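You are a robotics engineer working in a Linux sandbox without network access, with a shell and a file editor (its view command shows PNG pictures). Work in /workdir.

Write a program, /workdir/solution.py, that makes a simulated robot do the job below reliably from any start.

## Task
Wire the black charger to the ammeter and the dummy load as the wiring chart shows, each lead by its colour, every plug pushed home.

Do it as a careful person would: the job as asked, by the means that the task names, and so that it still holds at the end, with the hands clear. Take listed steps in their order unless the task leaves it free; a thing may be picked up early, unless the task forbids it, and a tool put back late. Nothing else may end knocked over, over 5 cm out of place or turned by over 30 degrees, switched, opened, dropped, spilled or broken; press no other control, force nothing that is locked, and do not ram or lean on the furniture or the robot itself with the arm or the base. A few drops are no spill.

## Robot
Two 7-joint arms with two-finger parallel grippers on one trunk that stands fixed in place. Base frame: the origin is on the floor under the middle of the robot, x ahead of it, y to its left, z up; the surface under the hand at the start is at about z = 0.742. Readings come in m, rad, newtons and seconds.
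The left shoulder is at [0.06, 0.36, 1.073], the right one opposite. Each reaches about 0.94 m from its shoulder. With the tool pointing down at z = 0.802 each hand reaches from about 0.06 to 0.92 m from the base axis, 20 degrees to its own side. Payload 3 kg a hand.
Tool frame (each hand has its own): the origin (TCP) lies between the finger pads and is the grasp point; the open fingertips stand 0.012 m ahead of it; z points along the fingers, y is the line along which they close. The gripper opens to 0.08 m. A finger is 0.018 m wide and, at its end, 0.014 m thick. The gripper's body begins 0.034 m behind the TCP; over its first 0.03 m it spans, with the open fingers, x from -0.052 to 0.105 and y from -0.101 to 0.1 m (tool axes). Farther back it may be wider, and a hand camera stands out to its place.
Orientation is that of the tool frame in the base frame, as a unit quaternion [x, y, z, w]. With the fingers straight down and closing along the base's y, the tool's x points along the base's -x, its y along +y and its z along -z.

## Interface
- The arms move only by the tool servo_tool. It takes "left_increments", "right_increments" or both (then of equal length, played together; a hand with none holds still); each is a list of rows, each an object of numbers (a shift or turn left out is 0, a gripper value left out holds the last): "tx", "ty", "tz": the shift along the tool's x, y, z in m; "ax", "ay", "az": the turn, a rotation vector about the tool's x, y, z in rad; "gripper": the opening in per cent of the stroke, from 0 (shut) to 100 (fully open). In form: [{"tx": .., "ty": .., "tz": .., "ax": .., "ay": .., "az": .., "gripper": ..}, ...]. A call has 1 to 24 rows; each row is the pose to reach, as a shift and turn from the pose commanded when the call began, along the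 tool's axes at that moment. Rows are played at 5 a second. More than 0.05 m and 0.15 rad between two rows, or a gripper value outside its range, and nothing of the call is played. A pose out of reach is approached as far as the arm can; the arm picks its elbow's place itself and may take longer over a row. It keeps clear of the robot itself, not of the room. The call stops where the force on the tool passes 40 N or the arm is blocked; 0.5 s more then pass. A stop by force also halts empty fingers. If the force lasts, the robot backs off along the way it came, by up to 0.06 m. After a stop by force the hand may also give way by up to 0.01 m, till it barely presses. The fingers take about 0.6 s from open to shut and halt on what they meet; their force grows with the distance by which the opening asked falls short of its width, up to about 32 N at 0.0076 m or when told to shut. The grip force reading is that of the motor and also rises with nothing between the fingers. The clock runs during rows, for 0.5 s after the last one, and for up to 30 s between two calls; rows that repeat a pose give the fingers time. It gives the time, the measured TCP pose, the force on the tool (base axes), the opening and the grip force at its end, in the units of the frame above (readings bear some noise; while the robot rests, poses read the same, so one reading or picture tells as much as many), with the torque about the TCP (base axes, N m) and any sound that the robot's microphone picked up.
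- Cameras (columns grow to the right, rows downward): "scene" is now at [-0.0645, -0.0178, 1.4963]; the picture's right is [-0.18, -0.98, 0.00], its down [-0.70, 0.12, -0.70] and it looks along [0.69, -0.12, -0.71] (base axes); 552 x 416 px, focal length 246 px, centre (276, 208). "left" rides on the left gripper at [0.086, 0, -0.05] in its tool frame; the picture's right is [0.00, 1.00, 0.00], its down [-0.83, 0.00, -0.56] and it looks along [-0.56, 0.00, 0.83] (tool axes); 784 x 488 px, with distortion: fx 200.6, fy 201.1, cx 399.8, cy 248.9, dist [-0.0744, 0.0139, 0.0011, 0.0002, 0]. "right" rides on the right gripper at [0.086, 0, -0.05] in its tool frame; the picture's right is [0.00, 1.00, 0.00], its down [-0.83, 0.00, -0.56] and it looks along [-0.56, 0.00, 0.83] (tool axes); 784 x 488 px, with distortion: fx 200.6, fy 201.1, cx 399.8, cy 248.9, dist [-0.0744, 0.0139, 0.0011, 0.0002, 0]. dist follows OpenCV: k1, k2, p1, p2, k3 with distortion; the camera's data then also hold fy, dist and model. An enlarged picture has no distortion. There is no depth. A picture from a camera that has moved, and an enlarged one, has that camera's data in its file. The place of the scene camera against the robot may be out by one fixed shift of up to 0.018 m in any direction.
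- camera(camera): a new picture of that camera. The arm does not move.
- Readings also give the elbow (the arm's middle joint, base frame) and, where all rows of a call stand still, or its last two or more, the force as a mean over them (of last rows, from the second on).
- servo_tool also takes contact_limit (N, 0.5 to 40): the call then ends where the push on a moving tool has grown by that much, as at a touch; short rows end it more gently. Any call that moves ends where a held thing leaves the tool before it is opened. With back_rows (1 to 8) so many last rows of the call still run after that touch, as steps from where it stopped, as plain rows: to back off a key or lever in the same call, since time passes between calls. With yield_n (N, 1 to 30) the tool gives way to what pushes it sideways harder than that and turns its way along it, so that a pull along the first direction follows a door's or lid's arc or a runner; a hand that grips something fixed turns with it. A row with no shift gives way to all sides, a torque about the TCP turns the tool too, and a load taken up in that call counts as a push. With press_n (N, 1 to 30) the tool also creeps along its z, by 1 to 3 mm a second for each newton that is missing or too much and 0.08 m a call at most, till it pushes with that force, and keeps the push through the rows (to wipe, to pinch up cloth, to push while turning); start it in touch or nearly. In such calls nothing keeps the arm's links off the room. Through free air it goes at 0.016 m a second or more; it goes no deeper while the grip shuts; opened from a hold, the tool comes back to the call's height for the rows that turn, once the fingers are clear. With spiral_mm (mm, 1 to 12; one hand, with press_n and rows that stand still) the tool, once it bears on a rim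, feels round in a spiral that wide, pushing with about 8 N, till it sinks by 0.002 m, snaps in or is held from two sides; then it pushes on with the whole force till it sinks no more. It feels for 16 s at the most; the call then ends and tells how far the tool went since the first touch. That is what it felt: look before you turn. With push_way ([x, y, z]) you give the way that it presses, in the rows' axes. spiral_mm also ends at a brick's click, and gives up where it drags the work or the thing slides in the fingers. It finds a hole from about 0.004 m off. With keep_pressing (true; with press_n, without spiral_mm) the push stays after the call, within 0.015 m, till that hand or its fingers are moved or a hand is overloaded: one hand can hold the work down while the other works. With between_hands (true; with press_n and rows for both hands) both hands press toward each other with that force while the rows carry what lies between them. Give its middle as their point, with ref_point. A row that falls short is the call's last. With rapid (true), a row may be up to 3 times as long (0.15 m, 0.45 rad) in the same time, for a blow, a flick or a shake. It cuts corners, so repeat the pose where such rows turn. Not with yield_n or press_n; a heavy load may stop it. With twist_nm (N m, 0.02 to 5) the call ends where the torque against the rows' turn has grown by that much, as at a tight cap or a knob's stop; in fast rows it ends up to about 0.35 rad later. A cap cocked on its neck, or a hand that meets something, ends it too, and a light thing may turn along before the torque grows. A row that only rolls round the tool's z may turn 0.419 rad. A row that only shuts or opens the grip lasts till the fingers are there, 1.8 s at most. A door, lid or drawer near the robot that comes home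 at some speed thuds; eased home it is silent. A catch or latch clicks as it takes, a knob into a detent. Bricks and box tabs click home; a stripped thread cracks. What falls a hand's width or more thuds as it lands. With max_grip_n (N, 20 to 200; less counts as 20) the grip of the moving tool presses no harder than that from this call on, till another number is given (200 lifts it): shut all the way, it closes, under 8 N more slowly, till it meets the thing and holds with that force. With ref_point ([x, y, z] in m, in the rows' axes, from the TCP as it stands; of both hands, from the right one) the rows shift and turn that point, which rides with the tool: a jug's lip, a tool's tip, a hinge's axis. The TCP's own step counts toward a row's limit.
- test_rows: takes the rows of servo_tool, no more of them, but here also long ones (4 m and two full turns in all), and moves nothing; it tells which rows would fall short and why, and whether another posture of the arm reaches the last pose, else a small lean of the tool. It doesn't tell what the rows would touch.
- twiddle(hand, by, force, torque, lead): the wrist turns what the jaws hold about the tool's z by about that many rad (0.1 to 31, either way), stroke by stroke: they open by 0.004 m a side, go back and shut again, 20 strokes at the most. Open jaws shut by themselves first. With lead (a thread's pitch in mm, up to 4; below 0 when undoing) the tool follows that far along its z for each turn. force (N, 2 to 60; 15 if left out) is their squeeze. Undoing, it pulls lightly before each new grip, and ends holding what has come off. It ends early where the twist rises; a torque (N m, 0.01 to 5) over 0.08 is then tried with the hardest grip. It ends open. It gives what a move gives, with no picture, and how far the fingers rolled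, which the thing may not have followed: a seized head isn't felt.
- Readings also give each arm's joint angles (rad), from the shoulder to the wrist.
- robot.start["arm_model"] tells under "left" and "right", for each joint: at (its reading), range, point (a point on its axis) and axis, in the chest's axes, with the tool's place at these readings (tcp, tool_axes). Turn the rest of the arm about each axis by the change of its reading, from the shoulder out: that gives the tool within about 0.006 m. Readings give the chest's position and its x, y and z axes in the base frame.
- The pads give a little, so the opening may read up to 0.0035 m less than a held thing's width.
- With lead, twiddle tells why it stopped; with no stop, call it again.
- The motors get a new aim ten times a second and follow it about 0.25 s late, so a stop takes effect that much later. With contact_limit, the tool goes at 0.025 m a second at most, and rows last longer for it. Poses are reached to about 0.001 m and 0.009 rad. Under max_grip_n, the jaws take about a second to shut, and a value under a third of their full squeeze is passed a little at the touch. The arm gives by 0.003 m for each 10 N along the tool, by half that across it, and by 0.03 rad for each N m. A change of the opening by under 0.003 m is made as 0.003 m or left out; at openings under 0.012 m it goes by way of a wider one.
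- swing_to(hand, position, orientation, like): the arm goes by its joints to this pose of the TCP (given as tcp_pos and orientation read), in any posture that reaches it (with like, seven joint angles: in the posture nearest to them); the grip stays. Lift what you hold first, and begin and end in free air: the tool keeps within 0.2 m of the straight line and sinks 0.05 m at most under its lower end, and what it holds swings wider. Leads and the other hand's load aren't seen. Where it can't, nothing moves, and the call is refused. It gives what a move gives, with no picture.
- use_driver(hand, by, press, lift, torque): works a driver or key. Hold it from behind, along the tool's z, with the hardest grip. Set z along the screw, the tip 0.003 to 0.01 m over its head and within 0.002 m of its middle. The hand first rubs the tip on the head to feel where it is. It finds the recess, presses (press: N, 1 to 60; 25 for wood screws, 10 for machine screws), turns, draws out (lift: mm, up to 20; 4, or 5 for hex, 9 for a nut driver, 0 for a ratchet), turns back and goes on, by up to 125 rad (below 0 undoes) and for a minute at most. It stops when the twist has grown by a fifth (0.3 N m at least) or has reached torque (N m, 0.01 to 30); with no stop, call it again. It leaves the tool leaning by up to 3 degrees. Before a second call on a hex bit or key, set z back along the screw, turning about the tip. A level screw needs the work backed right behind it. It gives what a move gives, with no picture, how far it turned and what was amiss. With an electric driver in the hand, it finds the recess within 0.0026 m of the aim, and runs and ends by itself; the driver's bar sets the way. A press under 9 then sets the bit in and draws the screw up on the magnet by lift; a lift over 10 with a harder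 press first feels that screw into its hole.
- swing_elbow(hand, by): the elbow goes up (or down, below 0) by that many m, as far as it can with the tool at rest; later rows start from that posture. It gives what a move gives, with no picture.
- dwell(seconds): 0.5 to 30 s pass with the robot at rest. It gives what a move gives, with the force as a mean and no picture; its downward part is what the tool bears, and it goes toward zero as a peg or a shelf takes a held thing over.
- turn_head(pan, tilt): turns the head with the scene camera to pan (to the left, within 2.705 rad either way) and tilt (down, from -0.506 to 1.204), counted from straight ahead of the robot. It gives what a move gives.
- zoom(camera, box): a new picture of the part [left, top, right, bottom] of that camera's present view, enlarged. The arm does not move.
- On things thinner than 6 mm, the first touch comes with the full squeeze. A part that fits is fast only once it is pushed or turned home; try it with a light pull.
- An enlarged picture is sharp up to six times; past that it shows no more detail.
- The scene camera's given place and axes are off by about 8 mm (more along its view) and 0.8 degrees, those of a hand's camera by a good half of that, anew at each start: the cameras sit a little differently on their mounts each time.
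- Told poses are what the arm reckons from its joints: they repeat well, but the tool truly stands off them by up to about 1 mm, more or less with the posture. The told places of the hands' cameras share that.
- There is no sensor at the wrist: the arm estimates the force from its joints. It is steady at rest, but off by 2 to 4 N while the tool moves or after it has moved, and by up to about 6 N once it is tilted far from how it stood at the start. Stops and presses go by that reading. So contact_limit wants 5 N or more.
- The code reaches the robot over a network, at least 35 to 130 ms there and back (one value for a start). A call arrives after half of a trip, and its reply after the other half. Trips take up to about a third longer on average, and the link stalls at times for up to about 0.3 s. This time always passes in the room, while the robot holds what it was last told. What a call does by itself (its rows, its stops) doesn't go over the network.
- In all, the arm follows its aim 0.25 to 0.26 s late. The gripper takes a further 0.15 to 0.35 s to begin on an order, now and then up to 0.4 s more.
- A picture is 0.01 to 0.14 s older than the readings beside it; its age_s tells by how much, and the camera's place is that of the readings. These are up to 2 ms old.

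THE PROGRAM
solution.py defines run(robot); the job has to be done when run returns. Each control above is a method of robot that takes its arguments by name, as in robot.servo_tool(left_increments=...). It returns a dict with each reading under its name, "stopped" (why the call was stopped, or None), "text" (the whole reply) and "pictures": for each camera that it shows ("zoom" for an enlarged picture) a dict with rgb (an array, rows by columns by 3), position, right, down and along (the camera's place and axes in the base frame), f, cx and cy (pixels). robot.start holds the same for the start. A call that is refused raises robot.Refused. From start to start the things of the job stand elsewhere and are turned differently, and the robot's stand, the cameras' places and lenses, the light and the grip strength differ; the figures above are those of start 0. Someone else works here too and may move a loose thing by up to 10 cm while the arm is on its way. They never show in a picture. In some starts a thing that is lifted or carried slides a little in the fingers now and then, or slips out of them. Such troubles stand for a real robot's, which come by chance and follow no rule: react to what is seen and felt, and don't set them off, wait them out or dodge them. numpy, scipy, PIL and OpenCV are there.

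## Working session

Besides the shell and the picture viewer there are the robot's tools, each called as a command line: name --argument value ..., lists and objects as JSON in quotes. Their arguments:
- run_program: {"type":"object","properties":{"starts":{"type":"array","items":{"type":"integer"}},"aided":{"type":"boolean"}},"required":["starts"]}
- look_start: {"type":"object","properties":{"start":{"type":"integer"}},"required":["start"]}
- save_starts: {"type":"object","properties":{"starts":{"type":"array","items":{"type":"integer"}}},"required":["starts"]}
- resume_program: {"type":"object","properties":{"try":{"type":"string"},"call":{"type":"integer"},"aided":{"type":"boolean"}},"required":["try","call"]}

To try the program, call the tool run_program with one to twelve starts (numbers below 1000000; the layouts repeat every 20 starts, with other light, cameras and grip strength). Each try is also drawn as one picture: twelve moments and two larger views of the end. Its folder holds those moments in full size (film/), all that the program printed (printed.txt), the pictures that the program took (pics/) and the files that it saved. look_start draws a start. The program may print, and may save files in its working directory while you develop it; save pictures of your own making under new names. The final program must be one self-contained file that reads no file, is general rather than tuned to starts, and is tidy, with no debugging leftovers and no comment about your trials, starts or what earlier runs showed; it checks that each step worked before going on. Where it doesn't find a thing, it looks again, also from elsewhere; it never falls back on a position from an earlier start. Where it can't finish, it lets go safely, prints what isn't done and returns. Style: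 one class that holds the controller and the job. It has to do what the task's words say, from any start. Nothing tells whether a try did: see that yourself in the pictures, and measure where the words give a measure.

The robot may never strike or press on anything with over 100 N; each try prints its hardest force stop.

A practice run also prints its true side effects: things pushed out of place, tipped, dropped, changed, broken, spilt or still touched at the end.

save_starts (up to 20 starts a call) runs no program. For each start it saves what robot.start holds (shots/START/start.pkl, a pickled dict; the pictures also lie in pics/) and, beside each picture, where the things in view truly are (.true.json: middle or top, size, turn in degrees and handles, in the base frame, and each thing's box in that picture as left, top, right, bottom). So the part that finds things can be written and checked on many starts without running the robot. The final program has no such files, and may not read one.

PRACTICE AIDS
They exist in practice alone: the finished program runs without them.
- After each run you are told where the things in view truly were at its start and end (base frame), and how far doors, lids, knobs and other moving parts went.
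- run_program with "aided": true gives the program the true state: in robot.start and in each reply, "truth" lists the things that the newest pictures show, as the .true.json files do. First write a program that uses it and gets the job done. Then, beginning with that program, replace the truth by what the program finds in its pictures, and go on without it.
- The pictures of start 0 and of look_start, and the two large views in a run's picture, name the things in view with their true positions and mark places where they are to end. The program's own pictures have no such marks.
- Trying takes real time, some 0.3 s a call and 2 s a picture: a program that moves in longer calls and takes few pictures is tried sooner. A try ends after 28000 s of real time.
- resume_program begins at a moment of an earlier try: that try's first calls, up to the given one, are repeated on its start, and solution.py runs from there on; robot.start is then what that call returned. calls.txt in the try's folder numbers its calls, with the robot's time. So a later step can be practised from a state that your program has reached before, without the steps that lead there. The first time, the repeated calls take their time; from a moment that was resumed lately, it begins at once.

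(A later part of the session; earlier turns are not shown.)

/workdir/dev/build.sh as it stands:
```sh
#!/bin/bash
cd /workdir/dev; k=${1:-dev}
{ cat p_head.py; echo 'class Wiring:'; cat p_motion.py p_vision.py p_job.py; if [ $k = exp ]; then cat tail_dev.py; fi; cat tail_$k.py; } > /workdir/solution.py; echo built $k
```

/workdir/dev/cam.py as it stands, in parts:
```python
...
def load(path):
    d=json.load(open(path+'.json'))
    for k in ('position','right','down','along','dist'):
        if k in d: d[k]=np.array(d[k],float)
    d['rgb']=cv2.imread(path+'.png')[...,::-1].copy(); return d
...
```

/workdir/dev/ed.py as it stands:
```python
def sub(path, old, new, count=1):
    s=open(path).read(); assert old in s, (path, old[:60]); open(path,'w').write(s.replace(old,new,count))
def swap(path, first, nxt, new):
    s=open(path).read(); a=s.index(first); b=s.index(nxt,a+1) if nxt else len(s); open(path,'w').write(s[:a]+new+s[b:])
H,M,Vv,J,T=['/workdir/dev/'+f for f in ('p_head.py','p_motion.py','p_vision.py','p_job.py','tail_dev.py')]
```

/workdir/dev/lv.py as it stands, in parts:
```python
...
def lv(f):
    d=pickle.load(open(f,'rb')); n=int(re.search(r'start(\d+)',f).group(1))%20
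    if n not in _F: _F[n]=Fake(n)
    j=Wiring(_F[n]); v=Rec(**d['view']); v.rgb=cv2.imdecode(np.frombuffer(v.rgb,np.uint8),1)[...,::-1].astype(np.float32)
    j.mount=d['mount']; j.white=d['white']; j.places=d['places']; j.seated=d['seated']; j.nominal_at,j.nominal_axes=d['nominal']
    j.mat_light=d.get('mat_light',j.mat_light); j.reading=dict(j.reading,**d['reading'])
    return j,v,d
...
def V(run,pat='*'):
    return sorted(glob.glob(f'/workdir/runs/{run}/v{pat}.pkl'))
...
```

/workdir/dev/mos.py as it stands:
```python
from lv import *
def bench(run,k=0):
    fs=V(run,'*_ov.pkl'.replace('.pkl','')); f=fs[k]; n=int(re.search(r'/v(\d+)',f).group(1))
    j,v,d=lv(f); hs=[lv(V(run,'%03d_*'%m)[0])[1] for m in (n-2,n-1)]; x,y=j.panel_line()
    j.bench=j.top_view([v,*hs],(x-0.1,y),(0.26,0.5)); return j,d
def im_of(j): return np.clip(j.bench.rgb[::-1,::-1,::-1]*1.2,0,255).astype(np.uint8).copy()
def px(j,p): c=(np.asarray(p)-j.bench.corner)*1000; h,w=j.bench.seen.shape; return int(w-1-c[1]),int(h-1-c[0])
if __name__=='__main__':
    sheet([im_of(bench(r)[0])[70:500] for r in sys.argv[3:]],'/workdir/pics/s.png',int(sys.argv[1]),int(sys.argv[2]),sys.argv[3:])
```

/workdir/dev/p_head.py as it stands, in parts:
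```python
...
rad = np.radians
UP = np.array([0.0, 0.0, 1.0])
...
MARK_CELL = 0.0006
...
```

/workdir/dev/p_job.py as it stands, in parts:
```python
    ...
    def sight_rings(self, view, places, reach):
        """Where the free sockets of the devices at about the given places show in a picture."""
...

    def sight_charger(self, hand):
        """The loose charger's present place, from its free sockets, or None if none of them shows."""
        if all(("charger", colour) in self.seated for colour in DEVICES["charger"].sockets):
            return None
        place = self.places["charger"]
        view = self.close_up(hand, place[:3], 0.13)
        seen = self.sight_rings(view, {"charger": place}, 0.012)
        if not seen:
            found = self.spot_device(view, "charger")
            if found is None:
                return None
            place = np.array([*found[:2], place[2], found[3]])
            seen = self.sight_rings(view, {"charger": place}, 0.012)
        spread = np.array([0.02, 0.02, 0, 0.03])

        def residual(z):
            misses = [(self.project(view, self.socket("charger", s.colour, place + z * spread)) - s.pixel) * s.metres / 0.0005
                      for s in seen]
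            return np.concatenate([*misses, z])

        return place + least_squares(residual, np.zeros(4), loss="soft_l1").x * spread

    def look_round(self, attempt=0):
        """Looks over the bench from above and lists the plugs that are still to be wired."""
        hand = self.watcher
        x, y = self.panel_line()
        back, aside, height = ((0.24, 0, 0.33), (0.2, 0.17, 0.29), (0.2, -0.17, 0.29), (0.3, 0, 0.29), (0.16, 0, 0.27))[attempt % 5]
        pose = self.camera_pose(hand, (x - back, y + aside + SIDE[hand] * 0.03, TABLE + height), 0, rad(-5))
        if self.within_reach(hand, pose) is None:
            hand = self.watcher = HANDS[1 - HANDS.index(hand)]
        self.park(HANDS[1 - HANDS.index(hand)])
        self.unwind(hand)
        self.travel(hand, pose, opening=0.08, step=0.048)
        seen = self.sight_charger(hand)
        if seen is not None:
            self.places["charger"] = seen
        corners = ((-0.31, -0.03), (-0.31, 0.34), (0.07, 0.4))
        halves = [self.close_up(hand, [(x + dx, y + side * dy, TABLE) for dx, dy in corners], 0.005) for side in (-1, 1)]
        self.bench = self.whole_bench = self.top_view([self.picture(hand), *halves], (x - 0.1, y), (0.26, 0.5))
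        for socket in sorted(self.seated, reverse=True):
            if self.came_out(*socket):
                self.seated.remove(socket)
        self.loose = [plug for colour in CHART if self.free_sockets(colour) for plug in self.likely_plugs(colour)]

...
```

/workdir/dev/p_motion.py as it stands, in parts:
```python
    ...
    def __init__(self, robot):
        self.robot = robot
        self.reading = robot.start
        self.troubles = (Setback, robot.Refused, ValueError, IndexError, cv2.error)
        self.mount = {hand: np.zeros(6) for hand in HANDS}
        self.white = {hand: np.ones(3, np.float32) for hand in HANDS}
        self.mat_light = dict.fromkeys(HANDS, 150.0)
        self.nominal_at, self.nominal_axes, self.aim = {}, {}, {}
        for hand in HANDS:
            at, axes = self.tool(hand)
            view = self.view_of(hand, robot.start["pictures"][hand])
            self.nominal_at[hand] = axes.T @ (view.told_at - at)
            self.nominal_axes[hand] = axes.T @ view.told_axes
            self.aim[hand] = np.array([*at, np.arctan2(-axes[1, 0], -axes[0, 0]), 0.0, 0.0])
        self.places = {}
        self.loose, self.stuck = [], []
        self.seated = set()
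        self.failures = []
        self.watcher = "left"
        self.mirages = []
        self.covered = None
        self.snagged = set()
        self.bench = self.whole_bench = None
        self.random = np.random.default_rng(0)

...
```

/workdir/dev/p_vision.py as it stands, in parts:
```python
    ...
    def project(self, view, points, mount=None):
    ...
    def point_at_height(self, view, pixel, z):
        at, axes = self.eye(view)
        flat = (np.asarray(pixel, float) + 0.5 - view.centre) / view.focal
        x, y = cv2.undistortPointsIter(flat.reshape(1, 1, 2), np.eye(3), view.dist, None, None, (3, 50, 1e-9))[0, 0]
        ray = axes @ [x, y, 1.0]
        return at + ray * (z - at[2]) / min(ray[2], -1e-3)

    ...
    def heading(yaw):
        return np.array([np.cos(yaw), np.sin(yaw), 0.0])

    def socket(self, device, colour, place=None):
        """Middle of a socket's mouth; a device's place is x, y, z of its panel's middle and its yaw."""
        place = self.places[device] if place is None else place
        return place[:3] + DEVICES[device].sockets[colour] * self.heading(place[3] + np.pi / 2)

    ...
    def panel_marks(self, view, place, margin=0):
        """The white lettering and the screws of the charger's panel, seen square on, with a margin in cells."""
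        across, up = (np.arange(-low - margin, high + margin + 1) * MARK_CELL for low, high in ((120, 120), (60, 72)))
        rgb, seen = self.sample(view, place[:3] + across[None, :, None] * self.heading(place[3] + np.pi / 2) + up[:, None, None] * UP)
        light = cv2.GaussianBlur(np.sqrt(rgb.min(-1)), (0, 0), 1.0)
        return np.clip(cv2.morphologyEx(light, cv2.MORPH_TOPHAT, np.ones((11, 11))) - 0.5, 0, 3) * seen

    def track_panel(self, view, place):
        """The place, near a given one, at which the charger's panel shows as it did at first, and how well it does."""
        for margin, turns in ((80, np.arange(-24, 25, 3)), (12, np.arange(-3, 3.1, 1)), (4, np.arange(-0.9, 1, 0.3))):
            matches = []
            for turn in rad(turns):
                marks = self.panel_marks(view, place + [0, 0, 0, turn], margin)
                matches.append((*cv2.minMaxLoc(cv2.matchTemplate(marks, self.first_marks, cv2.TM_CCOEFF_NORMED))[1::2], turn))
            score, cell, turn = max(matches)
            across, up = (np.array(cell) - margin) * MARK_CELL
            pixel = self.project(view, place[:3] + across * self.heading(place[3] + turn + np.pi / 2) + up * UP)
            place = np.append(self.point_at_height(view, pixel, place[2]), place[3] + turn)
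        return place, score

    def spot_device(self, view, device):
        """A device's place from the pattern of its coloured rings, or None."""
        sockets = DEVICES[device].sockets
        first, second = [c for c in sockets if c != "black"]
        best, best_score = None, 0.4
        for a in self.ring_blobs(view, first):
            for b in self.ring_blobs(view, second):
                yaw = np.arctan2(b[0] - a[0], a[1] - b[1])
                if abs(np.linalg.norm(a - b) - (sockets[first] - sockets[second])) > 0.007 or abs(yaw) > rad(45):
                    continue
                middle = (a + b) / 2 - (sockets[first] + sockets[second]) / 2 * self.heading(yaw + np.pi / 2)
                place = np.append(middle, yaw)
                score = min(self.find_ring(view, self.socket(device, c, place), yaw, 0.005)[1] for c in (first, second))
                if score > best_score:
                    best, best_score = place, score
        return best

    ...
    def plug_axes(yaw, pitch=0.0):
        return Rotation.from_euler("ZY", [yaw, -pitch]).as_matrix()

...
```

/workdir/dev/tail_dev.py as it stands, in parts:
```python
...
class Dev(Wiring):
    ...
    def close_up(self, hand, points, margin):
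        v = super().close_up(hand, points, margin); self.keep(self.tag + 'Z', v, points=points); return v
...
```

```bash
cd /workdir/dev; python3 - <<'E'
from ed import *
sub(M,"""        self.bench = self.whole_bench = None
""","""        self.bench = self.whole_bench = self.first_marks = None
""")
swap(Vv,"    def track_panel","    def spot_device",'''    def track_panel(self, view, place):
        """The place, near a given one, at which the charger's panel shows as it did at first, and how well it does."""
        for margin, turns in ((80, np.arange(-24, 25, 3)), (12, np.arange(-3, 3.1, 1)), (4, np.arange(-0.9, 1, 0.3))):
            matches = []
            for turn in rad(turns):
                marks = self.panel_marks(view, place + [0, 0, 0, turn], margin)
                matches.append((*cv2.minMaxLoc(cv2.matchTemplate(marks, self.first_marks, cv2.TM_CCOEFF_NORMED))[1::2], turn))
            score, cell, turn = max(matches)
            across, up = (np.array(cell) - margin) * MARK_CELL
            pixel = self.project(view, place[:3] + across * self.heading(place[3] + turn + np.pi / 2) + up * UP)
            place = np.append(self.point_at_height(view, pixel, place[2]), place[3] + turn)
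        return place, score

    def spot_charger(self, view, place):
        """The charger's rough place, sought ever farther from where it last stood, or None."""
        for dx, dy in product((0, -0.05, 0.05), (0, -0.07, 0.07)) if self.first_marks is not None else ():
            found, score = self.track_panel(view, place + [dx, dy, 0, 0])
            if score > 0.5:
                return found
        return self.spot_device(view, "charger")

''')
sub(Vv,"((120, 120), (60, 72))","((120, 120), (54, 72))")
swap(J,"    def sight_charger","    def look_round",'''    def sight_charger(self, hand):
        """The loose charger's present place: roughly from its panel as a whole, and exactly from its free sockets."""
        place = self.places["charger"]
        view = self.close_up(hand, place[:3], 0.13)
        rough = self.spot_charger(view, place)
        if rough is not None and self.differ(rough, place):
            place = np.array([*rough[:2], place[2], rough[3]])
        seen = self.sight_rings(view, {"charger": place}, 0.008)
        spread = np.array([0.02, 0.02, 0, 0.02])

        def residual(z):
            misses = [(self.project(view, self.socket("charger", s.colour, place + z * spread)) - s.pixel) * s.metres / 0.0005
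                      for s in seen]
            return np.concatenate([*misses, z])

        place = place + least_squares(residual, np.zeros(4), loss="soft_l1").x * spread
        if self.first_marks is None and len(seen) > 1:
            self.first_marks = self.panel_marks(view, place)
        return place

    def differ(self, place, other):
        """Whether two places of a device lie farther apart than a picture can be wrong."""
        along, across, _ = np.abs((place - other)[:3] @ self.plug_axes(other[3]))
        return along > 0.004 or across > 0.002 or abs(place[3] - other[3]) > rad(1.5)

''')
sub(J,'''        seen = self.sight_charger(hand)
        if seen is not None:
            self.places["charger"] = seen
        corners''','''        self.places["charger"] = self.sight_charger(hand)
        corners''')
E
./build.sh dev
cat > t_sc.py <<'E'
from mos import *
import os
for r in sys.argv[1:]:
    first=None; print(r); last=None; ref=None
    for f in V(r):
        n=int(re.search(r'/v(\d+)',f).group(1))
        if not f.endswith('Z.pkl') or 'dev' in f or 'hold' in f: continue
        d=pickle.load(open(f,'rb')); pts=np.array(d['points'])
        if pts.shape!=(3,) or abs(pts[2]-0.784)>0.003: continue
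        j,v,d=lv(f); old=j.places['charger']
        if last is not None: j.places=dict(j.places,charger=last)
        j.first_marks=first; j.close_up=lambda *a: v
        sc=[]; tp=j.track_panel
        def tr(*a):
            q=tp(*a); sc.append(q); return q
        j.track_panel=tr; nr=[]; sr=j.sight_rings
        def s2(*a):
            q=sr(*a); nr.append(len(q)); return q
        j.sight_rings=s2
        p=j.sight_charger(v.hand); first=j.first_marks
        ov='ov' in f.split('_')[-1]
        if ov or j.differ(p,last): last=p
        T=[t_ for t_ in d['truth'] if t_['name']=='tested charger']
        if not T: continue
        y=np.radians(T[0]['yaw']); y=(y+np.pi/4)%(np.pi/2)-np.pi/4
        tp_=np.r_[np.array(T[0]['centre'])-0.1275*j.heading(y),y]
        if ref is None: ref=p-tp_
        def e(p): q=p-tp_-ref; return np.r_[(q[:3]@j.plug_axes(y))[:2]*1000,np.degrees(q[3])].round(1)
        print('  v%d %s %s'%(n,'ov' if ov else 'RDY',v.hand[0]),'rings',nr,'err',e(p),'trk',[('%.2f'%s,e(q).tolist()) for q,s in sc[-1:]],len(sc))
        if n>135: break
E
python3 t_sc.py 035_start14 035_start2
```

```text
built dev
035_start14
  v45 RDY r rings [2] err [0. 0. 0.] trk [('0.91', [-0.6, 0.1, 0.0])] 1
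  v52 RDY l rings [2] err [ 0.2 -0.5 -0. ] trk [('0.94', [0.7, -0.6, 0.3])] 1
  v59 RDY l rings [1] err [-0.4 -0.2 -0.2] trk [('0.87', [-0.9, -0.3, 0.5])] 1
  v78 RDY l rings [1] err [-0.6 -0.  -0.5] trk [('0.83', [-1.8, -0.3, -0.5])] 1
  v86 RDY r rings [0] err [-0.   0.2 -0.5] trk [('0.83', [-1.4, 0.7, -1.2])] 1
  v94 RDY r rings [0] err [-1.1 -1.3  0.5] trk [('0.79', [-1.1, -1.3, -0.2])] 1
  v102 RDY l rings [0] err [-0.6 -0.8  0.2] trk [('0.77', [-0.6, -1.4, 0.8])] 1
  v110 RDY r rings [1] err [-1.6 -0.5  0.2] trk [('0.90', [-2.0, -0.6, -0.4])] 1
  v118 RDY r rings [1] err [-0.  -1.1  0.5] trk [('0.88', [-0.9, -1.3, 0.5])] 1
  v124 RDY r rings [1] err [-0.6 -0.7  0.5] trk [('0.89', [-0.4, -0.8, 0.2])] 1
  v130 RDY r rings [1] err [ 0.6 -1.5  0.5] trk [('0.90', [0.7, -1.3, 0.2])] 1
  v136 RDY r rings [1] err [ 1.  -1.5  0.5] trk [('0.89', [0.4, -1.5, 0.8])] 1
035_start2
  v51 RDY r rings [2] err [0. 0. 0.] trk [('0.91', [-0.7, 0.3, -0.7])] 1
  v70 RDY r rings [1] err [-0.9 -0.1 -0.1] trk [('0.84', [-1.3, 0.3, -0.1])] 1
  v89 RDY r rings [1] err [-0.5  0.1 -0.1] trk [('0.86', [-0.2, 0.2, 0.2])] 1
```

```bash
cd /workdir/dev; python3 - <<'E'
from ed import *
sub('t_sc.py',"""        if not T: continue""","""        if ov: T=[t_ for t_ in pickle.load(open(V(r,'%03d_*'%(n+3))[0],'rb'))['truth'] if t_['name']=='tested charger'] if V(r,'%03d_*'%(n+3)) else []
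        if not T: continue""")
sub('t_sc.py',"""        print('  v%d""","""        if os.environ.get('Q') and np.abs(e(p))[1]<0.8 and abs(e(p)[0])<2 and abs(e(p)[2])<0.8 and sc and sc[-1][1]>0.6 and not j.differ(sc[-1][0],p): cnt+=1; continue
        print('  v%d""")
sub('t_sc.py',"first=None; print(r);","first=None; print(r,'prev ok',globals().get('cnt')); cnt=0;")
E
python3 t_sc.py 035_start14 | head -24; ls ../runs | tr '\n' ' '
```

```text
035_start14 prev ok None
  v45 RDY r rings [2] err [0. 0. 0.] trk [('0.91', [-0.6, 0.1, 0.0])] 1
  v52 RDY l rings [2] err [ 0.2 -0.5 -0. ] trk [('0.94', [0.7, -0.6, 0.3])] 1
  v59 RDY l rings [1] err [-0.4 -0.2 -0.2] trk [('0.87', [-0.9, -0.3, 0.5])] 1
  v78 RDY l rings [1] err [-0.6 -0.  -0.5] trk [('0.83', [-1.8, -0.3, -0.5])] 1
  v86 RDY r rings [0] err [-0.   0.2 -0.5] trk [('0.83', [-1.4, 0.7, -1.2])] 1
  v94 RDY r rings [0] err [-1.1 -1.3  0.5] trk [('0.79', [-1.1, -1.3, -0.2])] 1
  v102 RDY l rings [0] err [-0.6 -0.8  0.2] trk [('0.77', [-0.6, -1.4, 0.8])] 1
  v110 RDY r rings [1] err [-1.6 -0.5  0.2] trk [('0.90', [-2.0, -0.6, -0.4])] 1
  v118 RDY r rings [1] err [-0.  -1.1  0.5] trk [('0.88', [-0.9, -1.3, 0.5])] 1
  v124 RDY r rings [1] err [-0.6 -0.7  0.5] trk [('0.89', [-0.4, -0.8, 0.2])] 1
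  v130 RDY r rings [1] err [ 0.6 -1.5  0.5] trk [('0.90', [0.7, -1.3, 0.2])] 1
  v136 RDY r rings [1] err [ 1.  -1.5  0.5] trk [('0.89', [0.4, -1.5, 0.8])] 1
002_start1 003_start1 004_start1 005_start1 006_start1 007_start1 007_start13 007_start17 007_start8 008_start1 009_start1 010_start1 010_start8 011_start0 011_start10 011_start11 011_start2 011_start3 011_start4 011_start5 011_start6 011_start7 011_start9 012_start8 013_start8 014_start6 014_start9 015_start0 015_start3 015_start4 015_start6 016_start13 016_start17 016_start2 016_start5 017_start10 017_start11 017_start12 017_start7 018_start14 018_start15 018_start16 018_start18 018_start19 019_start14 020_start16 021_start16 022_start16 023_start16 024_start16 025_start16 026_start14 027_start13 027_start14 027_start16 027_start18 028_start14 029_start18 030_start16 031_start1 031_start8 031_start9 032_start9 033_start9 034_start9 035_start14 035_start2 035_start8 035_start9 
```

```bash
cd /workdir/dev; ls ../runs/035_start14/ | head -40 | tr '\n' ' '; python3 - <<'E'
import pickle,glob
for f in sorted(glob.glob('/workdir/runs/035_start14/v01[2-7]*')):
    d=pickle.load(open(f,'rb')); print(f[-16:], d.get('points') if 'points' in d else None, [t['name'] for t in d['truth'] if 'plug' not in t['name']])
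E
```

```text
calls.txt film film.png pics printed.txt solution.py v001_dev.pkl v002_devZ.pkl v003_cal.pkl v004_cal.pkl v005_cal.pkl v006_cal.pkl v007_cal.pkl v008_cal.pkl v009_cal.pkl v010_cal.pkl v011_cal.pkl v012_cal.pkl v013_ovZ.pkl v014_ovZ.pkl v015_ovZ.pkl v016_ov.pkl v017_ovZ.pkl v018_ovZ.pkl v019_ovZ.pkl v020_ov.pkl v021_pickZ.pkl v022_holdZ.pkl v023_ovZ.pkl v024_ovZ.pkl v025_ovZ.pkl v026_ov.pkl v027_pickZ.pkl v028_ovZ.pkl v029_ovZ.pkl v030_ovZ.pkl v031_ov.pkl v032_pickZ.pkl v033_holdZ.pkl v034_ovZ.pkl t14/v012_cal.pkl None ['red test lead', 'black test lead', 'yellow test lead', 'green test lead', 'tested charger', 'brown return box inner wall', 'brown return box wall top', 'brown return box front wall']
t14/v013_ovZ.pkl [0.62381484 0.1219051  0.78401266] ['red test lead', 'black test lead', 'yellow test lead', 'green test lead', 'brown return box inner wall', 'brown return box wall top', 'brown return box front wall', 'brown return box left front ear']
t14/v014_ovZ.pkl [(np.float64(0.344307649034619), np.float64(-0.008706052483003796), 0.742), (np.float64(0.344307649034619), np.float64(-0.3787060524830038), 0.742), (np.float64(0.724307649034619), np.float64(-0.4387060524830038), 0.742)] ['red test lead', 'black test lead', 'yellow test lead', 'green test lead', 'brown return box inner wall', 'brown return box wall top', 'brown return box front wall', 'brown return box left front ear']
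t14/v015_ovZ.pkl [(np.float64(0.344307649034619), np.float64(-0.0687060524830038), 0.742), (np.float64(0.344307649034619), np.float64(0.30129394751699623), 0.742), (np.float64(0.724307649034619), np.float64(0.36129394751699623), 0.742)] ['red test lead', 'black test lead', 'yellow test lead', 'green test lead', 'brown return box inner wall', 'brown return box wall top', 'brown return box front wall', 'brown return box left front ear']
rt14/v016_ov.pkl None ['red test lead', 'black test lead', 'yellow test lead', 'green test lead', 'brown return box inner wall', 'brown return box wall top', 'brown return box front wall', 'brown return box left front ear']
t14/v017_ovZ.pkl [0.62429083 0.12229174 0.78401266] ['red test lead', 'black test lead', 'yellow test lead', 'green test lead', 'blue bus bar', 'red bus bar', 'capacitor clamp plate', 'brown stud capacitor']
```

```bash
cd /workdir/dev; cat > t_sc.py <<'E'
from mos import *
import os
for r in sys.argv[1:]:
    first=None; last=None; ref=None; cnt=0; scores=[]; errs=[]
    for f in V(r):
        n=int(re.search(r'/v(\d+)',f).group(1))
        if n>140: break
        if not f.endswith('Z.pkl') or 'dev' in f or 'hold' in f: continue
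        d=pickle.load(open(f,'rb')); pts=np.array(d.get('points',[]))
        if pts.shape!=(3,) or abs(pts[2]-0.784)>0.003: continue
        j,v,d=lv(f); old=j.places['charger']
        if last is None: last=old
        j.places=dict(j.places,charger=last); prev=last
        j.first_marks=first; j.close_up=lambda *a: v
        sc=[]; tp=j.track_panel
        def tr(*a):
            q=tp(*a); sc.append(q); return q
        j.track_panel=tr; nr=[]; sr=j.sight_rings
        def s2(*a):
            q=sr(*a); nr.append(len(q)); return q
        j.sight_rings=s2
        p=j.sight_charger(v.hand); first=j.first_marks
        ov='ov' in f.split('_')[-1]
        if ov or j.differ(p,last): last=p
        def e(p,q): q_=p-q; return np.r_[(q_[:3]@j.plug_axes(q[3]))[:2]*1000,np.degrees(q_[3])].round(1)
        T=[t_ for t_ in d['truth'] if t_['name']=='tested charger']; te=None
        if T:
            y=np.radians(T[0]['yaw']); y=(y+np.pi/4)%(np.pi/2)-np.pi/4
            tp_=np.r_[np.array(T[0]['centre'])-0.1275*j.heading(y),y]; tp_[2]=p[2]; te=e(p,tp_); errs.append(np.r_[te,e(prev,tp_)])
        if sc: scores.append(sc[-1][1])
        if not sc and first is not None and cnt==0: cnt+=1; continue
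        if sc and sc[-1][1]>0.6 and not j.differ(sc[-1][0],prev) and not j.differ(p,prev): cnt+=1; continue
        print('   v%d %s %s'%(n,'ov' if ov else 'RDY',v.hand[0]),'rings',nr,'moved',e(p,prev),'trk',[('%.2f'%s,e(q,prev).tolist()) for q,s in sc[-1:]],len(sc),'true err',te)
    errs=np.array(errs).reshape(-1,6)
    print(r,'ok',cnt,'min score %.2f'%min(scores,default=0),'RDY err mean',errs.mean(0).round(1),'max',np.abs(errs).max(0,initial=0).round(1))
E
(python3 t_sc.py 035_start2 035_start8 035_start9 027_start13 029_start18 030_start16 031_start1 > /tmp/a.txt 2>&1 &) ; python3 t_sc.py 017_start10 017_start11 017_start12 017_start7 018_start15 018_start19 016_start17 016_start5 2>&1; sleep 20; cat /tmp/a.txt
```

```text
017_start10 ok 13 min score 0.85 RDY err mean [-1.5  0.8 -0.2 -1.3  1.  -0.2] max [2.2 1.3 0.5 1.4 1.5 0.5]
017_start11 ok 16 min score 0.61 RDY err mean [-0.5  0.6 -0.3  0.1  0.9 -0.3] max [1.1 0.9 0.3 0.2 0.9 0.3]
017_start12 ok 21 min score 0.81 RDY err mean [ 0.3 -0.9  0.6  0.3 -0.8  0.6] max [0.9 1.6 0.7 0.9 1.2 0.6]
   v67 ov l rings [2] moved [-0.8  2.  -0. ] trk [('0.90', [-0.6, 2.1, 0.0])] 1 true err None
017_start7 ok 14 min score 0.84 RDY err mean [ 0.5 -1.2  0.8 -1.7 -0.8  0.6] max [0.8 1.3 1.  2.4 1.7 0.7]
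018_start15 ok 16 min score 0.73 RDY err mean [-0.6 -0.3  0.1 -0.5 -0.4  0.1] max [1.2 0.5 0.1 0.7 0.8 0.2]
018_start19 ok 18 min score 0.76 RDY err mean [-1.2  0.5 -0.3 -0.8  0.3 -0.2] max [1.5 0.6 0.4 1.  0.4 0.2]
016_start17 ok 26 min score 0.79 RDY err mean [-0.9 -0.6  0.3 -1.2 -0.9  0.3] max [1.7 1.1 0.5 1.8 1.1 0.3]
016_start5 ok 23 min score 0.67 RDY err mean [-1.1  2.5  0.  -2.1  2.8 -0. ] max [2.4 2.8 0.1 2.4 2.9 0.1]
035_start2 ok 17 min score 0.83 RDY err mean [-2.4 -0.6 -0.3 -0.5 -0.1 -0.3] max [2.9 0.7 0.3 1.3 0.3 0.3]
   v18 ov r rings [3] moved [  0.2 -11.    1.5] trk [('0.93', [0.4, -11.0, 1.6])] 1 true err [0.  0.1 0.3]
   v23 ov r rings [3] moved [-1.4 -7.2 -0. ] trk [('0.97', [-1.2, -7.1, 0.0])] 1 true err [-0.7 -0.1  0.3]
035_start8 ok 16 min score 0.83 RDY err mean [-0.8 -0.4  0.3 -0.6  1.7  0.1] max [ 1.4  0.9  0.3  1.2 11.1  1.2]
035_start9 ok 22 min score 0.83 RDY err mean [-0.8 -0.4  0.2 -0.  -0.9  0.2] max [1.  0.9 0.3 0.6 1.2 0.2]
   v22 ov r rings [1] moved [ 0.6 -3.5  0.4] trk [('0.67', [-0.0, -3.6, 0.4])] 1 true err None
   v26 ov r rings [1] moved [ 0.1 -0.2 -0. ] trk [('0.60', [-0.7, -0.3, -0.3])] 1 true err None
   v86 ov r rings [1] moved [ 0.1  0.4 -0. ] trk [('0.53', [-0.7, 0.3, 0.3])] 1 true err None
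   v97 ov r rings [1] moved [-0.1  0.1  0. ] trk [('0.53', [-0.7, -0.3, 0.3])] 1 true err None
027_start13 ok 17 min score 0.53 RDY err mean [ 0.  -0.6  0.1 -0.3 -0.8  0.2] max [0.4 0.7 0.2 0.4 1.  0.3]
   v1 ov l rings [1] moved [ 1.6  0.6 -0. ] trk [] 0 true err None
   v5 ov l rings [1] moved [-0.2 -0.1  0. ] trk [] 0 true err None
   v11 ov l rings [1] moved [-0.2 -0.2  0. ] trk [] 0 true err None
   v17 ov l rings [1] moved [ 0.3  0.1 -0. ] trk [] 0 true err None
   v22 RDY r rings [1] moved [-0.8 -0.1  0. ] trk [] 0 true err [ 0.5 -0.4  0.3]
029_start18 ok 0 min score 0.00 RDY err mean [ 0.5 -0.4  0.3  1.3 -0.3  0.3] max [0.5 0.4 0.3 1.3 0.3 0.3]
   v1 ov l rings [1] moved [1.2 0.4 0. ] trk [] 0 true err None
   v6 ov r rings [1] moved [-0.6 -0.3 -0. ] trk [] 0 true err [ 0.1 -1.1  0. ]
   v11 ov r rings [1] moved [0.1 0.3 0. ] trk [] 0 true err [ 0.1 -0.8  0. ]
   v16 RDY r rings [1] moved [-0.9  0.3 -0. ] trk [] 0 true err [-0.7 -0.5  0. ]
030_start16 ok 0 min score 0.00 RDY err mean [-0.2 -0.8  0.   0.3 -0.9  0. ] max [0.7 1.1 0.  0.7 1.1 0. ]
031_start1 ok 16 min score 0.79 RDY err mean [ 1.9 -0.9  0.5 -0.  -0.9  0.4] max [2.6 1.4 0.7 0.6 1.5 0.4]
```

```bash
cd /workdir/dev; python3 - <<'E'
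from ed import *
sub(J,"if self.first_marks is None and len(seen) > 1:","if self.first_marks is None and seen:")
E
./build.sh dev; cat > t_sc2.py <<'E'
from mos import *
rng=np.random.default_rng(0)
for r in sys.argv[1:]:
    first=None; good=[]; bad=[]
    for f in V(r):
        n=int(re.search(r'/v(\d+)',f).group(1))
        if n>90: break
        if not f.endswith('Z.pkl') or 'dev' in f or 'hold' in f: continue
        d=pickle.load(open(f,'rb')); pts=np.array(d.get('points',[]))
        if pts.shape!=(3,) or abs(pts[2]-0.784)>0.003: continue
        j,v,d=lv(f); p=j.places['charger']
        if first is None: first=j.panel_marks(v,p); continue
        j.first_marks=first
        ref,s0=j.track_panel(v,p)
        for k in range(2):
            q,s=j.track_panel(v,p+np.r_[rng.uniform(-0.1,0.1,2),0,rng.uniform(-.3,.3)])
            (good if np.linalg.norm((q-ref)[:2])<0.006 else bad).append(round(s,2))
    print(r,'good',sorted(good),'bad',sorted(bad)[-6:],len(bad))
E
(python3 t_sc2.py 027_start13 017_start11 > /tmp/a.txt &) ; python3 t_sc2.py 035_start14 016_start5; sleep 3; cat /tmp/a.txt
```

```text
built dev
035_start14 good [0.53, 0.83, 0.84, 0.88, 0.89, 0.91, 0.92, 0.97, 0.97, 0.98] bad [0.3, 0.33, 0.33, 0.35, 0.35, 0.36] 24
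016_start5 good [0.29, 0.42, 0.52, 0.87, 0.87, 0.88, 0.89] bad [0.33, 0.34, 0.34, 0.36, 0.36, 0.37] 25
027_start13 good [0.57, 0.63, 0.64, 0.66, 0.66, 0.67, 0.68, 0.8, 0.83, 0.86, 0.93, 0.97, 0.98, 0.98] bad [0.24, 0.26, 0.26, 0.26, 0.27, 0.31] 18
017_start11 good [0.48, 0.73, 0.79, 0.9] bad [0.32, 0.33, 0.34, 0.34, 0.34, 0.35] 26
```

```bash
cd /workdir/runs; grep -h "INSERT" 01[5-9]*/printed.txt 02*/printed.txt 03*/printed.txt | python3 -c "
import sys,re
T=[];F=[]
for l in sys.stdin:
    m=re.search(r'INSERT (\w+) \[(.*?)\] (.*)',l)
    if not m: continue
    d=[float(x) for x in m.group(2).split()]; le=m.group(3).split()
    (T if m.group(1)=='True' else F).append((d,le))
print(len(T),len(F))
print('true, deep or long:')
for d,le in T:
    if d[0]>2.5 or len(le)>6 or (le and float(le[0].split('@')[1])<-6.5): print(d,' '.join(le))
print('false:')
for d,le in F:
    if d[0]>-14: print(d,' '.join(le))
"
```

```text
219 33
true, deep or long:
[-2.8, -0.9, -0.2] 10/2@-7.7 8/-0@-2.9 3/-1@-2.8
[-3.3, 0.1, 0.2] 11/0@-7.1 9/0@-3.7 1/0@-3.3
[-1.8, 0.1, -0.3] 9/1@-6.7 7/1@-1.7 0/-1@-1.8
[5.6, 1.0, 0.0] 10/4@-0.7 19/6@0.5 12/0@5.6 -1/-5@5.5 2/-2@5.6
[6.7, 0.1, -0.5] 9/-0@0.8 18/-2@1.0 25/-2@1.9 17/-0@6.8 2/3@6.7 3/0@6.7
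[-1.7, -0.4, 0.8] 10/-0@-6.8 17/-1@-5.6 17/1@-1.6 3/1@-1.7 -0/1@-1.7
[3.0, -0.8, 0.6] 9/2@-1.8 17/3@-1.0 14/0@3.1 3/-4@3.0 2/-2@3.0
[2.9, 0.5, 0.7] 12/2@-1.9 10/0@1.3 23/5@3.1 0/-6@2.9 2/-2@2.9
[0.6, -0.2, -0.0] 12/-5@-6.8 16/-4@-6.7 27/-5@-6.6 29/-3@-6.5 31/-4@-6.2 29/-0@-5.1 18/4@0.7 4/7@0.6 2/5@0.6 2/1@0.6
[4.9, 0.2, 0.8] 10/1@0.5 7/1@4.9 2/0@4.9
[3.8, 0.0, 0.0] 9/2@-0.2 9/1@3.8 1/-2@3.8
[-3.3, -0.2, 0.1] 10/4@-8.5 17/5@-7.6 16/1@-3.2 1/-7@-3.3 3/-3@-3.3 1/-2@-3.3
[5.2, -0.5, -1.2] 10/-1@-0.9 20/0@-0.1 26/-1@0.4 30/-2@0.7 18/-1@5.2 3/2@5.2
false:
[-2.2, 0.7, 0.3] 11/-4@-4.8 15/-4@-3.9 23/-5@-1.8 29/-5@-1.6 30/-3@-1.6 34/-4@-1.6 36/-2@-1.4 -1/16@-2.2 6/5@-2.2 2/4@-2.3 3/2@-2.2
[-2.4, 0.5, 0.1] 10/-3@-4.9 14/-4@-2.9 24/-5@-2.0 28/-5@-1.8 33/-3@-1.7 33/-3@-1.7 33/-2@-1.6 0/12@-2.4 4/4@-2.4 2/3@-2.4
[-2.4, 0.8, 0.2] 11/-3@-5.0 15/-3@-2.7 25/-6@-2.1 30/-5@-2.0 32/-3@-1.9 34/-2@-1.9 34/-2@-1.9 -3/14@-2.3 6/4@-2.3 2/2@-2.4
[-5.9, -0.6, 9.3] 12/-2@-7.0 21/1@-6.9 27/-0@-6.7 31/1@-6.4 33/1@-6.1 34/-0@-5.9 34/-0@-5.7 4/-3@-5.8 2/-1@-5.9
[-2.0, -2.3, 1.4] 11/-1@-12.7 19/-0@-12.6 27/1@-11.9 29/2@-10.9 29/-0@-9.8 22/-0@-5.8 16/-0@0.3 3/0@-0.1 -1/0@-2.0
[8.9, 0.6, -5.6] 11/0@1.9 19/0@1.7 17/0@4.2 16/-1@9.1 7/-1@8.9 2/0@8.9
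[10.0, 1.0, -3.8] 11/-1@2.8 17/-1@3.9 18/0@6.1 19/-1@9.9 7/-1@9.8 3/-1@10.0
[9.4, 0.4, -1.7] 11/0@2.1 17/1@2.2 18/-1@5.8 19/-1@9.6 7/-0@9.5 2/-0@9.4
[-8.5, -1.9, 6.0] 
[-8.0, -0.1, 7.4] 
[-10.5, -4.0, -2.2] 11/2@-10.5 17/3@-10.0 5/0@-10.5 0/0@-10.5
[-10.6, -1.5, 6.3] 
[-10.9, 0.5, 8.0] 
[8.7, -2.5, -2.0] 
[8.3, -0.7, 2.6] 1/-1@8.3
[-5.3, 0.2, -4.8] 11/1@-9.3 14/2@-7.5 23/1@-6.1 30/2@-5.7 33/2@-5.7 33/1@-5.7 35/1@-5.3 -1/-5@-5.3 -1/-3@-5.3
[11.3, 2.2, 3.3] 5/-0@0.1 3/-1@6.0 12/-0@11.6 1/-1@11.3
[-12.8, -3.3, 6.4] 4/-2@-12.8 2/-2@-12.8
[8.2, -4.7, -5.2] 11/1@-9.1 16/3@-7.7 18/2@-3.5 20/2@-0.4 19/3@4.2 19/3@8.4 4/0@8.2
[-9.7, 2.3, 4.5] 9/-1@-10.5 16/-2@-9.5 4/2@-9.5 4/1@-9.6 1/1@-9.7
[-2.5, -6.8, 1.6] 
[7.3, -3.3, -1.8] 13/3@-8.9 18/3@-8.8 18/2@-5.5 20/2@-2.1 21/2@1.3 20/3@5.2 25/-1@8.9 -1/-4@8.7 7/-2@8.0 2/-1@7.3
[7.7, -5.6, 1.3] 13/4@-5.9 17/3@-3.6 20/2@-0.5 17/2@3.2 19/2@7.5 27/3@10.1 5/-4@8.1 3/-1@7.7
```

```bash
cd /workdir/runs; for f in 01[1-9]*/printed.txt 02*/printed.txt 03*/printed.txt; do grep -A7 -E "WIDTH 0\.01[3-7]" $f | grep -E "WIDTH|hold|INSERT|Trying|MOVE" | cut -c1-130 | sed "s|^|${f%%/*} |" | sed 's/  */ /g; s/_start/:/'; done | awk '!s[$0]++' | head -90
```

```text
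035:14 [ 747.9] WIDTH 0.0164 37.2 [0.4308 0.0092 0.7615]
035:14 [ 749.9] picked err [-0.8 1.3] hold [ 21.8942 -13. 26.9623] w 0.0164 grip 36.4
035:14 [ 760.3] hold [ 21.9 -13. 27. ] > unclear err [-0. -2.6 -0. ] w 0.0164
035:14 [ 782.2] INSERT False [-18.4 -0.8 -0.7] 0/-1@-18.4
035:14 [ 785.6] hold [ 21.9 -13. 27. ] > [ 20.8 -12.1 24.2] err [0.5 0.4 0.2] w 0.0121
035:14 [ 807.5] INSERT False [-18.6 0. 1. ] 2/1@-18.6
035:14 [ 848.7] WIDTH 0.0168 37.1 [0.4939 0.1228 0.761 ]
035:14 [ 850.7] picked err [-1.3 1.1] hold [ 21.8126 -12.5 27.2152] w 0.0168 grip 37.1
035:14 [ 858.8] hold [ 21.8 -12.5 27.2] > [ 23.2 -10.9 40. ] err [ 1.2 -0.2 13.3] w 0.0168
035:14 [ 883.1] INSERT False [-12.8 -3.3 6.4] 4/-2@-12.8 2/-2@-12.8
035:14 [ 886.5] hold [ 23.2 -10.9 40. ] > [ 25.6 -13.5 49.5] err [ 6.2 -2.8 33.2] w 0.0121
035:14 [ 915.5] INSERT False [ 8.2 -4.7 -5.2] 11/1@-9.1 16/3@-7.7 18/2@-3.5 20/2@-0.4 19/3@4.2 19/3@8.4 4/0@8.2
035:14 [1355.3] WIDTH 0.0164 36.7 [0.535 0.1458 0.7613]
035:14 [1357.3] picked err [-1.1 1.5] hold [ 21.534 -12.8 27.1512] w 0.0164 grip 37.0
035:14 Trying again: the charger has been moved
035:14 [1398.1] MOVE wire red right charger c2.07 [[0.436, 0.144, 28.0, 27.0, 0.0], [0.641, 0.067, 14.0, 27.0, -24.0]] v140 stuck 2s
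035:14 [1413.1] WIDTH 0.0164 37.0 [0.4345 0.1434 0.7613]
035:14 [1415.2] picked err [-1.3 1.4] hold [ 21.973 -12.8 26.6945] w 0.0164 grip 37.2
035:14 [1450.2] MOVE wire red right charger c1.38 [[0.515, 0.146, 9.0, 27.0, 0.0], [0.641, 0.067, 14.0, 27.0, -24.0]] v146 stuck 2s
035:14 [1463.9] WIDTH 0.0168 36.8 [0.5145 0.1458 0.7616]
035:14 [1466.0] picked err [-0.7 1.4] hold [ 21.4318 -13.1 26.8681] w 0.0168 grip 36.8
035:14 [1512.7] MOVE relay red left c0.38 [[0.44, 0.146, 31.0, 8.0, 0.0], [0.419, 0.189, 22.0, 8.0, 0.0]] v152 stuck 6s
035:14 [1526.0] WIDTH 0.0164 36.7 [0.4404 0.1438 0.7593]
035:14 [1528.0] picked err [ 0.5 -1.3] hold [ 17.3498 -10.8 8.0974] w 0.0164 grip 36.8
035:14 [1560.9] MOVE wire red right charger c2.50 [[0.412, 0.19, 72.0, 27.0, 0.0], [0.641, 0.067, 14.0, 27.0, -24.0]] v157 stuck 7s
035:14 [1576.9] WIDTH 0.0156 37.1 [0.4107 0.1891 0.7613]
035:14 [1578.9] picked err [0.1 0.3] hold [ 21.2659 -12.8 27.0252] w 0.0156 grip 37.2
035:14 [1620.2] MOVE wire red right charger c1.34 [[0.514, 0.145, 7.0, 27.0, 0.0], [0.641, 0.067, 14.0, 27.0, -24.0]] v163 stuck 2s
035:14 [1637.3] picked err [-1.3 0.5] hold [ 21.8486 -12.9 27.0131] w 0.0121 grip 37.2
```

```bash
cd /workdir/runs; grep -E "w 0\.01[3-7]" 0*/printed.txt | grep -v 035_start14 | cut -c1-170 | sed 's/  */ /g' | head -20; cat ../dev/t_hold*.py | head -30
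```

```text
015_start4/printed.txt:[ 75.1] picked err [1.1 0.7] hold [17.0364 -7.8 7.8924] w 0.0132 grip 39.2
015_start4/printed.txt:[ 237.2] picked err [0.2 0.4] hold [23.0692 -9.8 31.1198] w 0.013 grip 39.5
015_start4/printed.txt:[ 240.8] hold [23.1 -9.8 31.1] > [23.4 -8. 35.4] err [-1.8 -0.6 -0.4] w 0.013
015_start6/printed.txt:[ 233.9] picked err [-0.4 -0.3] hold [ 22.3164 -11.3 27.4253] w 0.0135 grip 0.1
015_start6/printed.txt:[ 239.4] hold [ 22.3 -11.3 27.4] > [ 13.6 -14.7 17.9] err [67.6 39.8 -9.1] w 0.0135
015_start6/printed.txt:[ 269.8] hold [ 13.6 -14.7 17.9] > [ 15.8 -21.4 21.4] err [76.3 36.2 3.2] w 0.0135
015_start6/printed.txt:[ 300.0] hold [ 15.8 -21.4 21.4] > [ 17.4 -27.7 24.2] err [86.3 37.6 2.6] w 0.0135
017_start10/printed.txt:[ 486.9] picked err [-0.5 0.4] hold [ 21.735 -12.5 27.3435] w 0.0137 grip 24.5
017_start10/printed.txt:[ 491.2] hold [ 21.7 -12.5 27.3] > [ 21.7 -12.5 27.3] err [-0.7 0.5 3.2] w 0.0133
018_start19/printed.txt:[ 542.9] picked err [0.1 0.9] hold [ 21.8632 -11.9 27.0298] w 0.0137 grip 25.8
from lv import *
def true_hold(j,hand,d):
    pose=j.here(hand); T=[t for t in d['truth'] if t['name'].endswith(' banana plug')]
    if not T: return None
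    t=min(T,key=lambda t:np.linalg.norm(t['centre']-pose[:3])); pitch=rad(t['tilt']-90)
    F=Rotation.from_euler('ZX',[pose[3],pose[5]]).as_matrix(); c=F.T@(t['centre']-pose[:3]); pitch/=np.cos(pose[5])
    sh=c+0.0115*np.array([np.cos(pitch),0,np.sin(pitch)])
    return np.array([sh[0]*np.cos(pitch)+sh[2]*np.sin(pitch),-sh[0]*np.sin(pitch)+sh[2]*np.cos(pitch),pose[4]-pitch])
ims=[];names=[];K=np.array([1000,1000,57.3])
for run in sys.argv[1:]:
  for f in V(run,'*holdZ'):
    j,v,d=lv(f); im=bgr(v); t=time.time(); h,s=j.read_hold(v,d['hold']); th=true_hold(j,v.hand,d); T=j.tool_in(v)
    def tip(h): a,x=j.held_plug(T,h); return (a+x[:,0]*PIN)[2]*1000
    print(run,f[-14:-10],(h*K).round(1),'err',None if th is None else ((h-th)*K).round(1),round(s,2),round(time.time()-t,1))
    at,ax=j.held_plug(T,h); im=np.clip((im/255.)**0.7*255,0,255).astype(np.uint8); draw(j,v,im,at,ax)
    c=j.project(v,at+ax@[-BODY,0,0]); ims.append(cv2.getRectSubPix(im,(280,280),(float(c[0]),float(c[1])))); names.append(f[-14:-10])
sheet(ims,'/workdir/pics/s.png',6,260,names)
from lv import *
import sys
def true_hold(j,hand,d):
    pose=j.here(hand); T=[t for t in d['truth'] if t['name'].endswith(' banana plug')]
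    if not T: return None
    t=min(T,key=lambda t:np.linalg.norm(t['centre']-pose[:3])); pitch=rad(t['tilt']-90)
    F=Rotation.from_euler('ZX',[pose[3],pose[5]]).as_matrix(); c=F.T@(t['centre']-pose[:3]); pitch/=np.cos(pose[5])
    sh=c+0.0115*np.array([np.cos(pitch),0,np.sin(pitch)])
    return np.array([sh[0]*np.cos(pitch)+sh[2]*np.sin(pitch),-sh[0]*np.sin(pitch)+sh[2]*np.cos(pitch),pose[4]-pitch])
K=np.array([1000,1000,57.3])
if __name__=='__main__':
 for run in sys.argv[1:]:
  for f in V(run,'*holdZ'):
```

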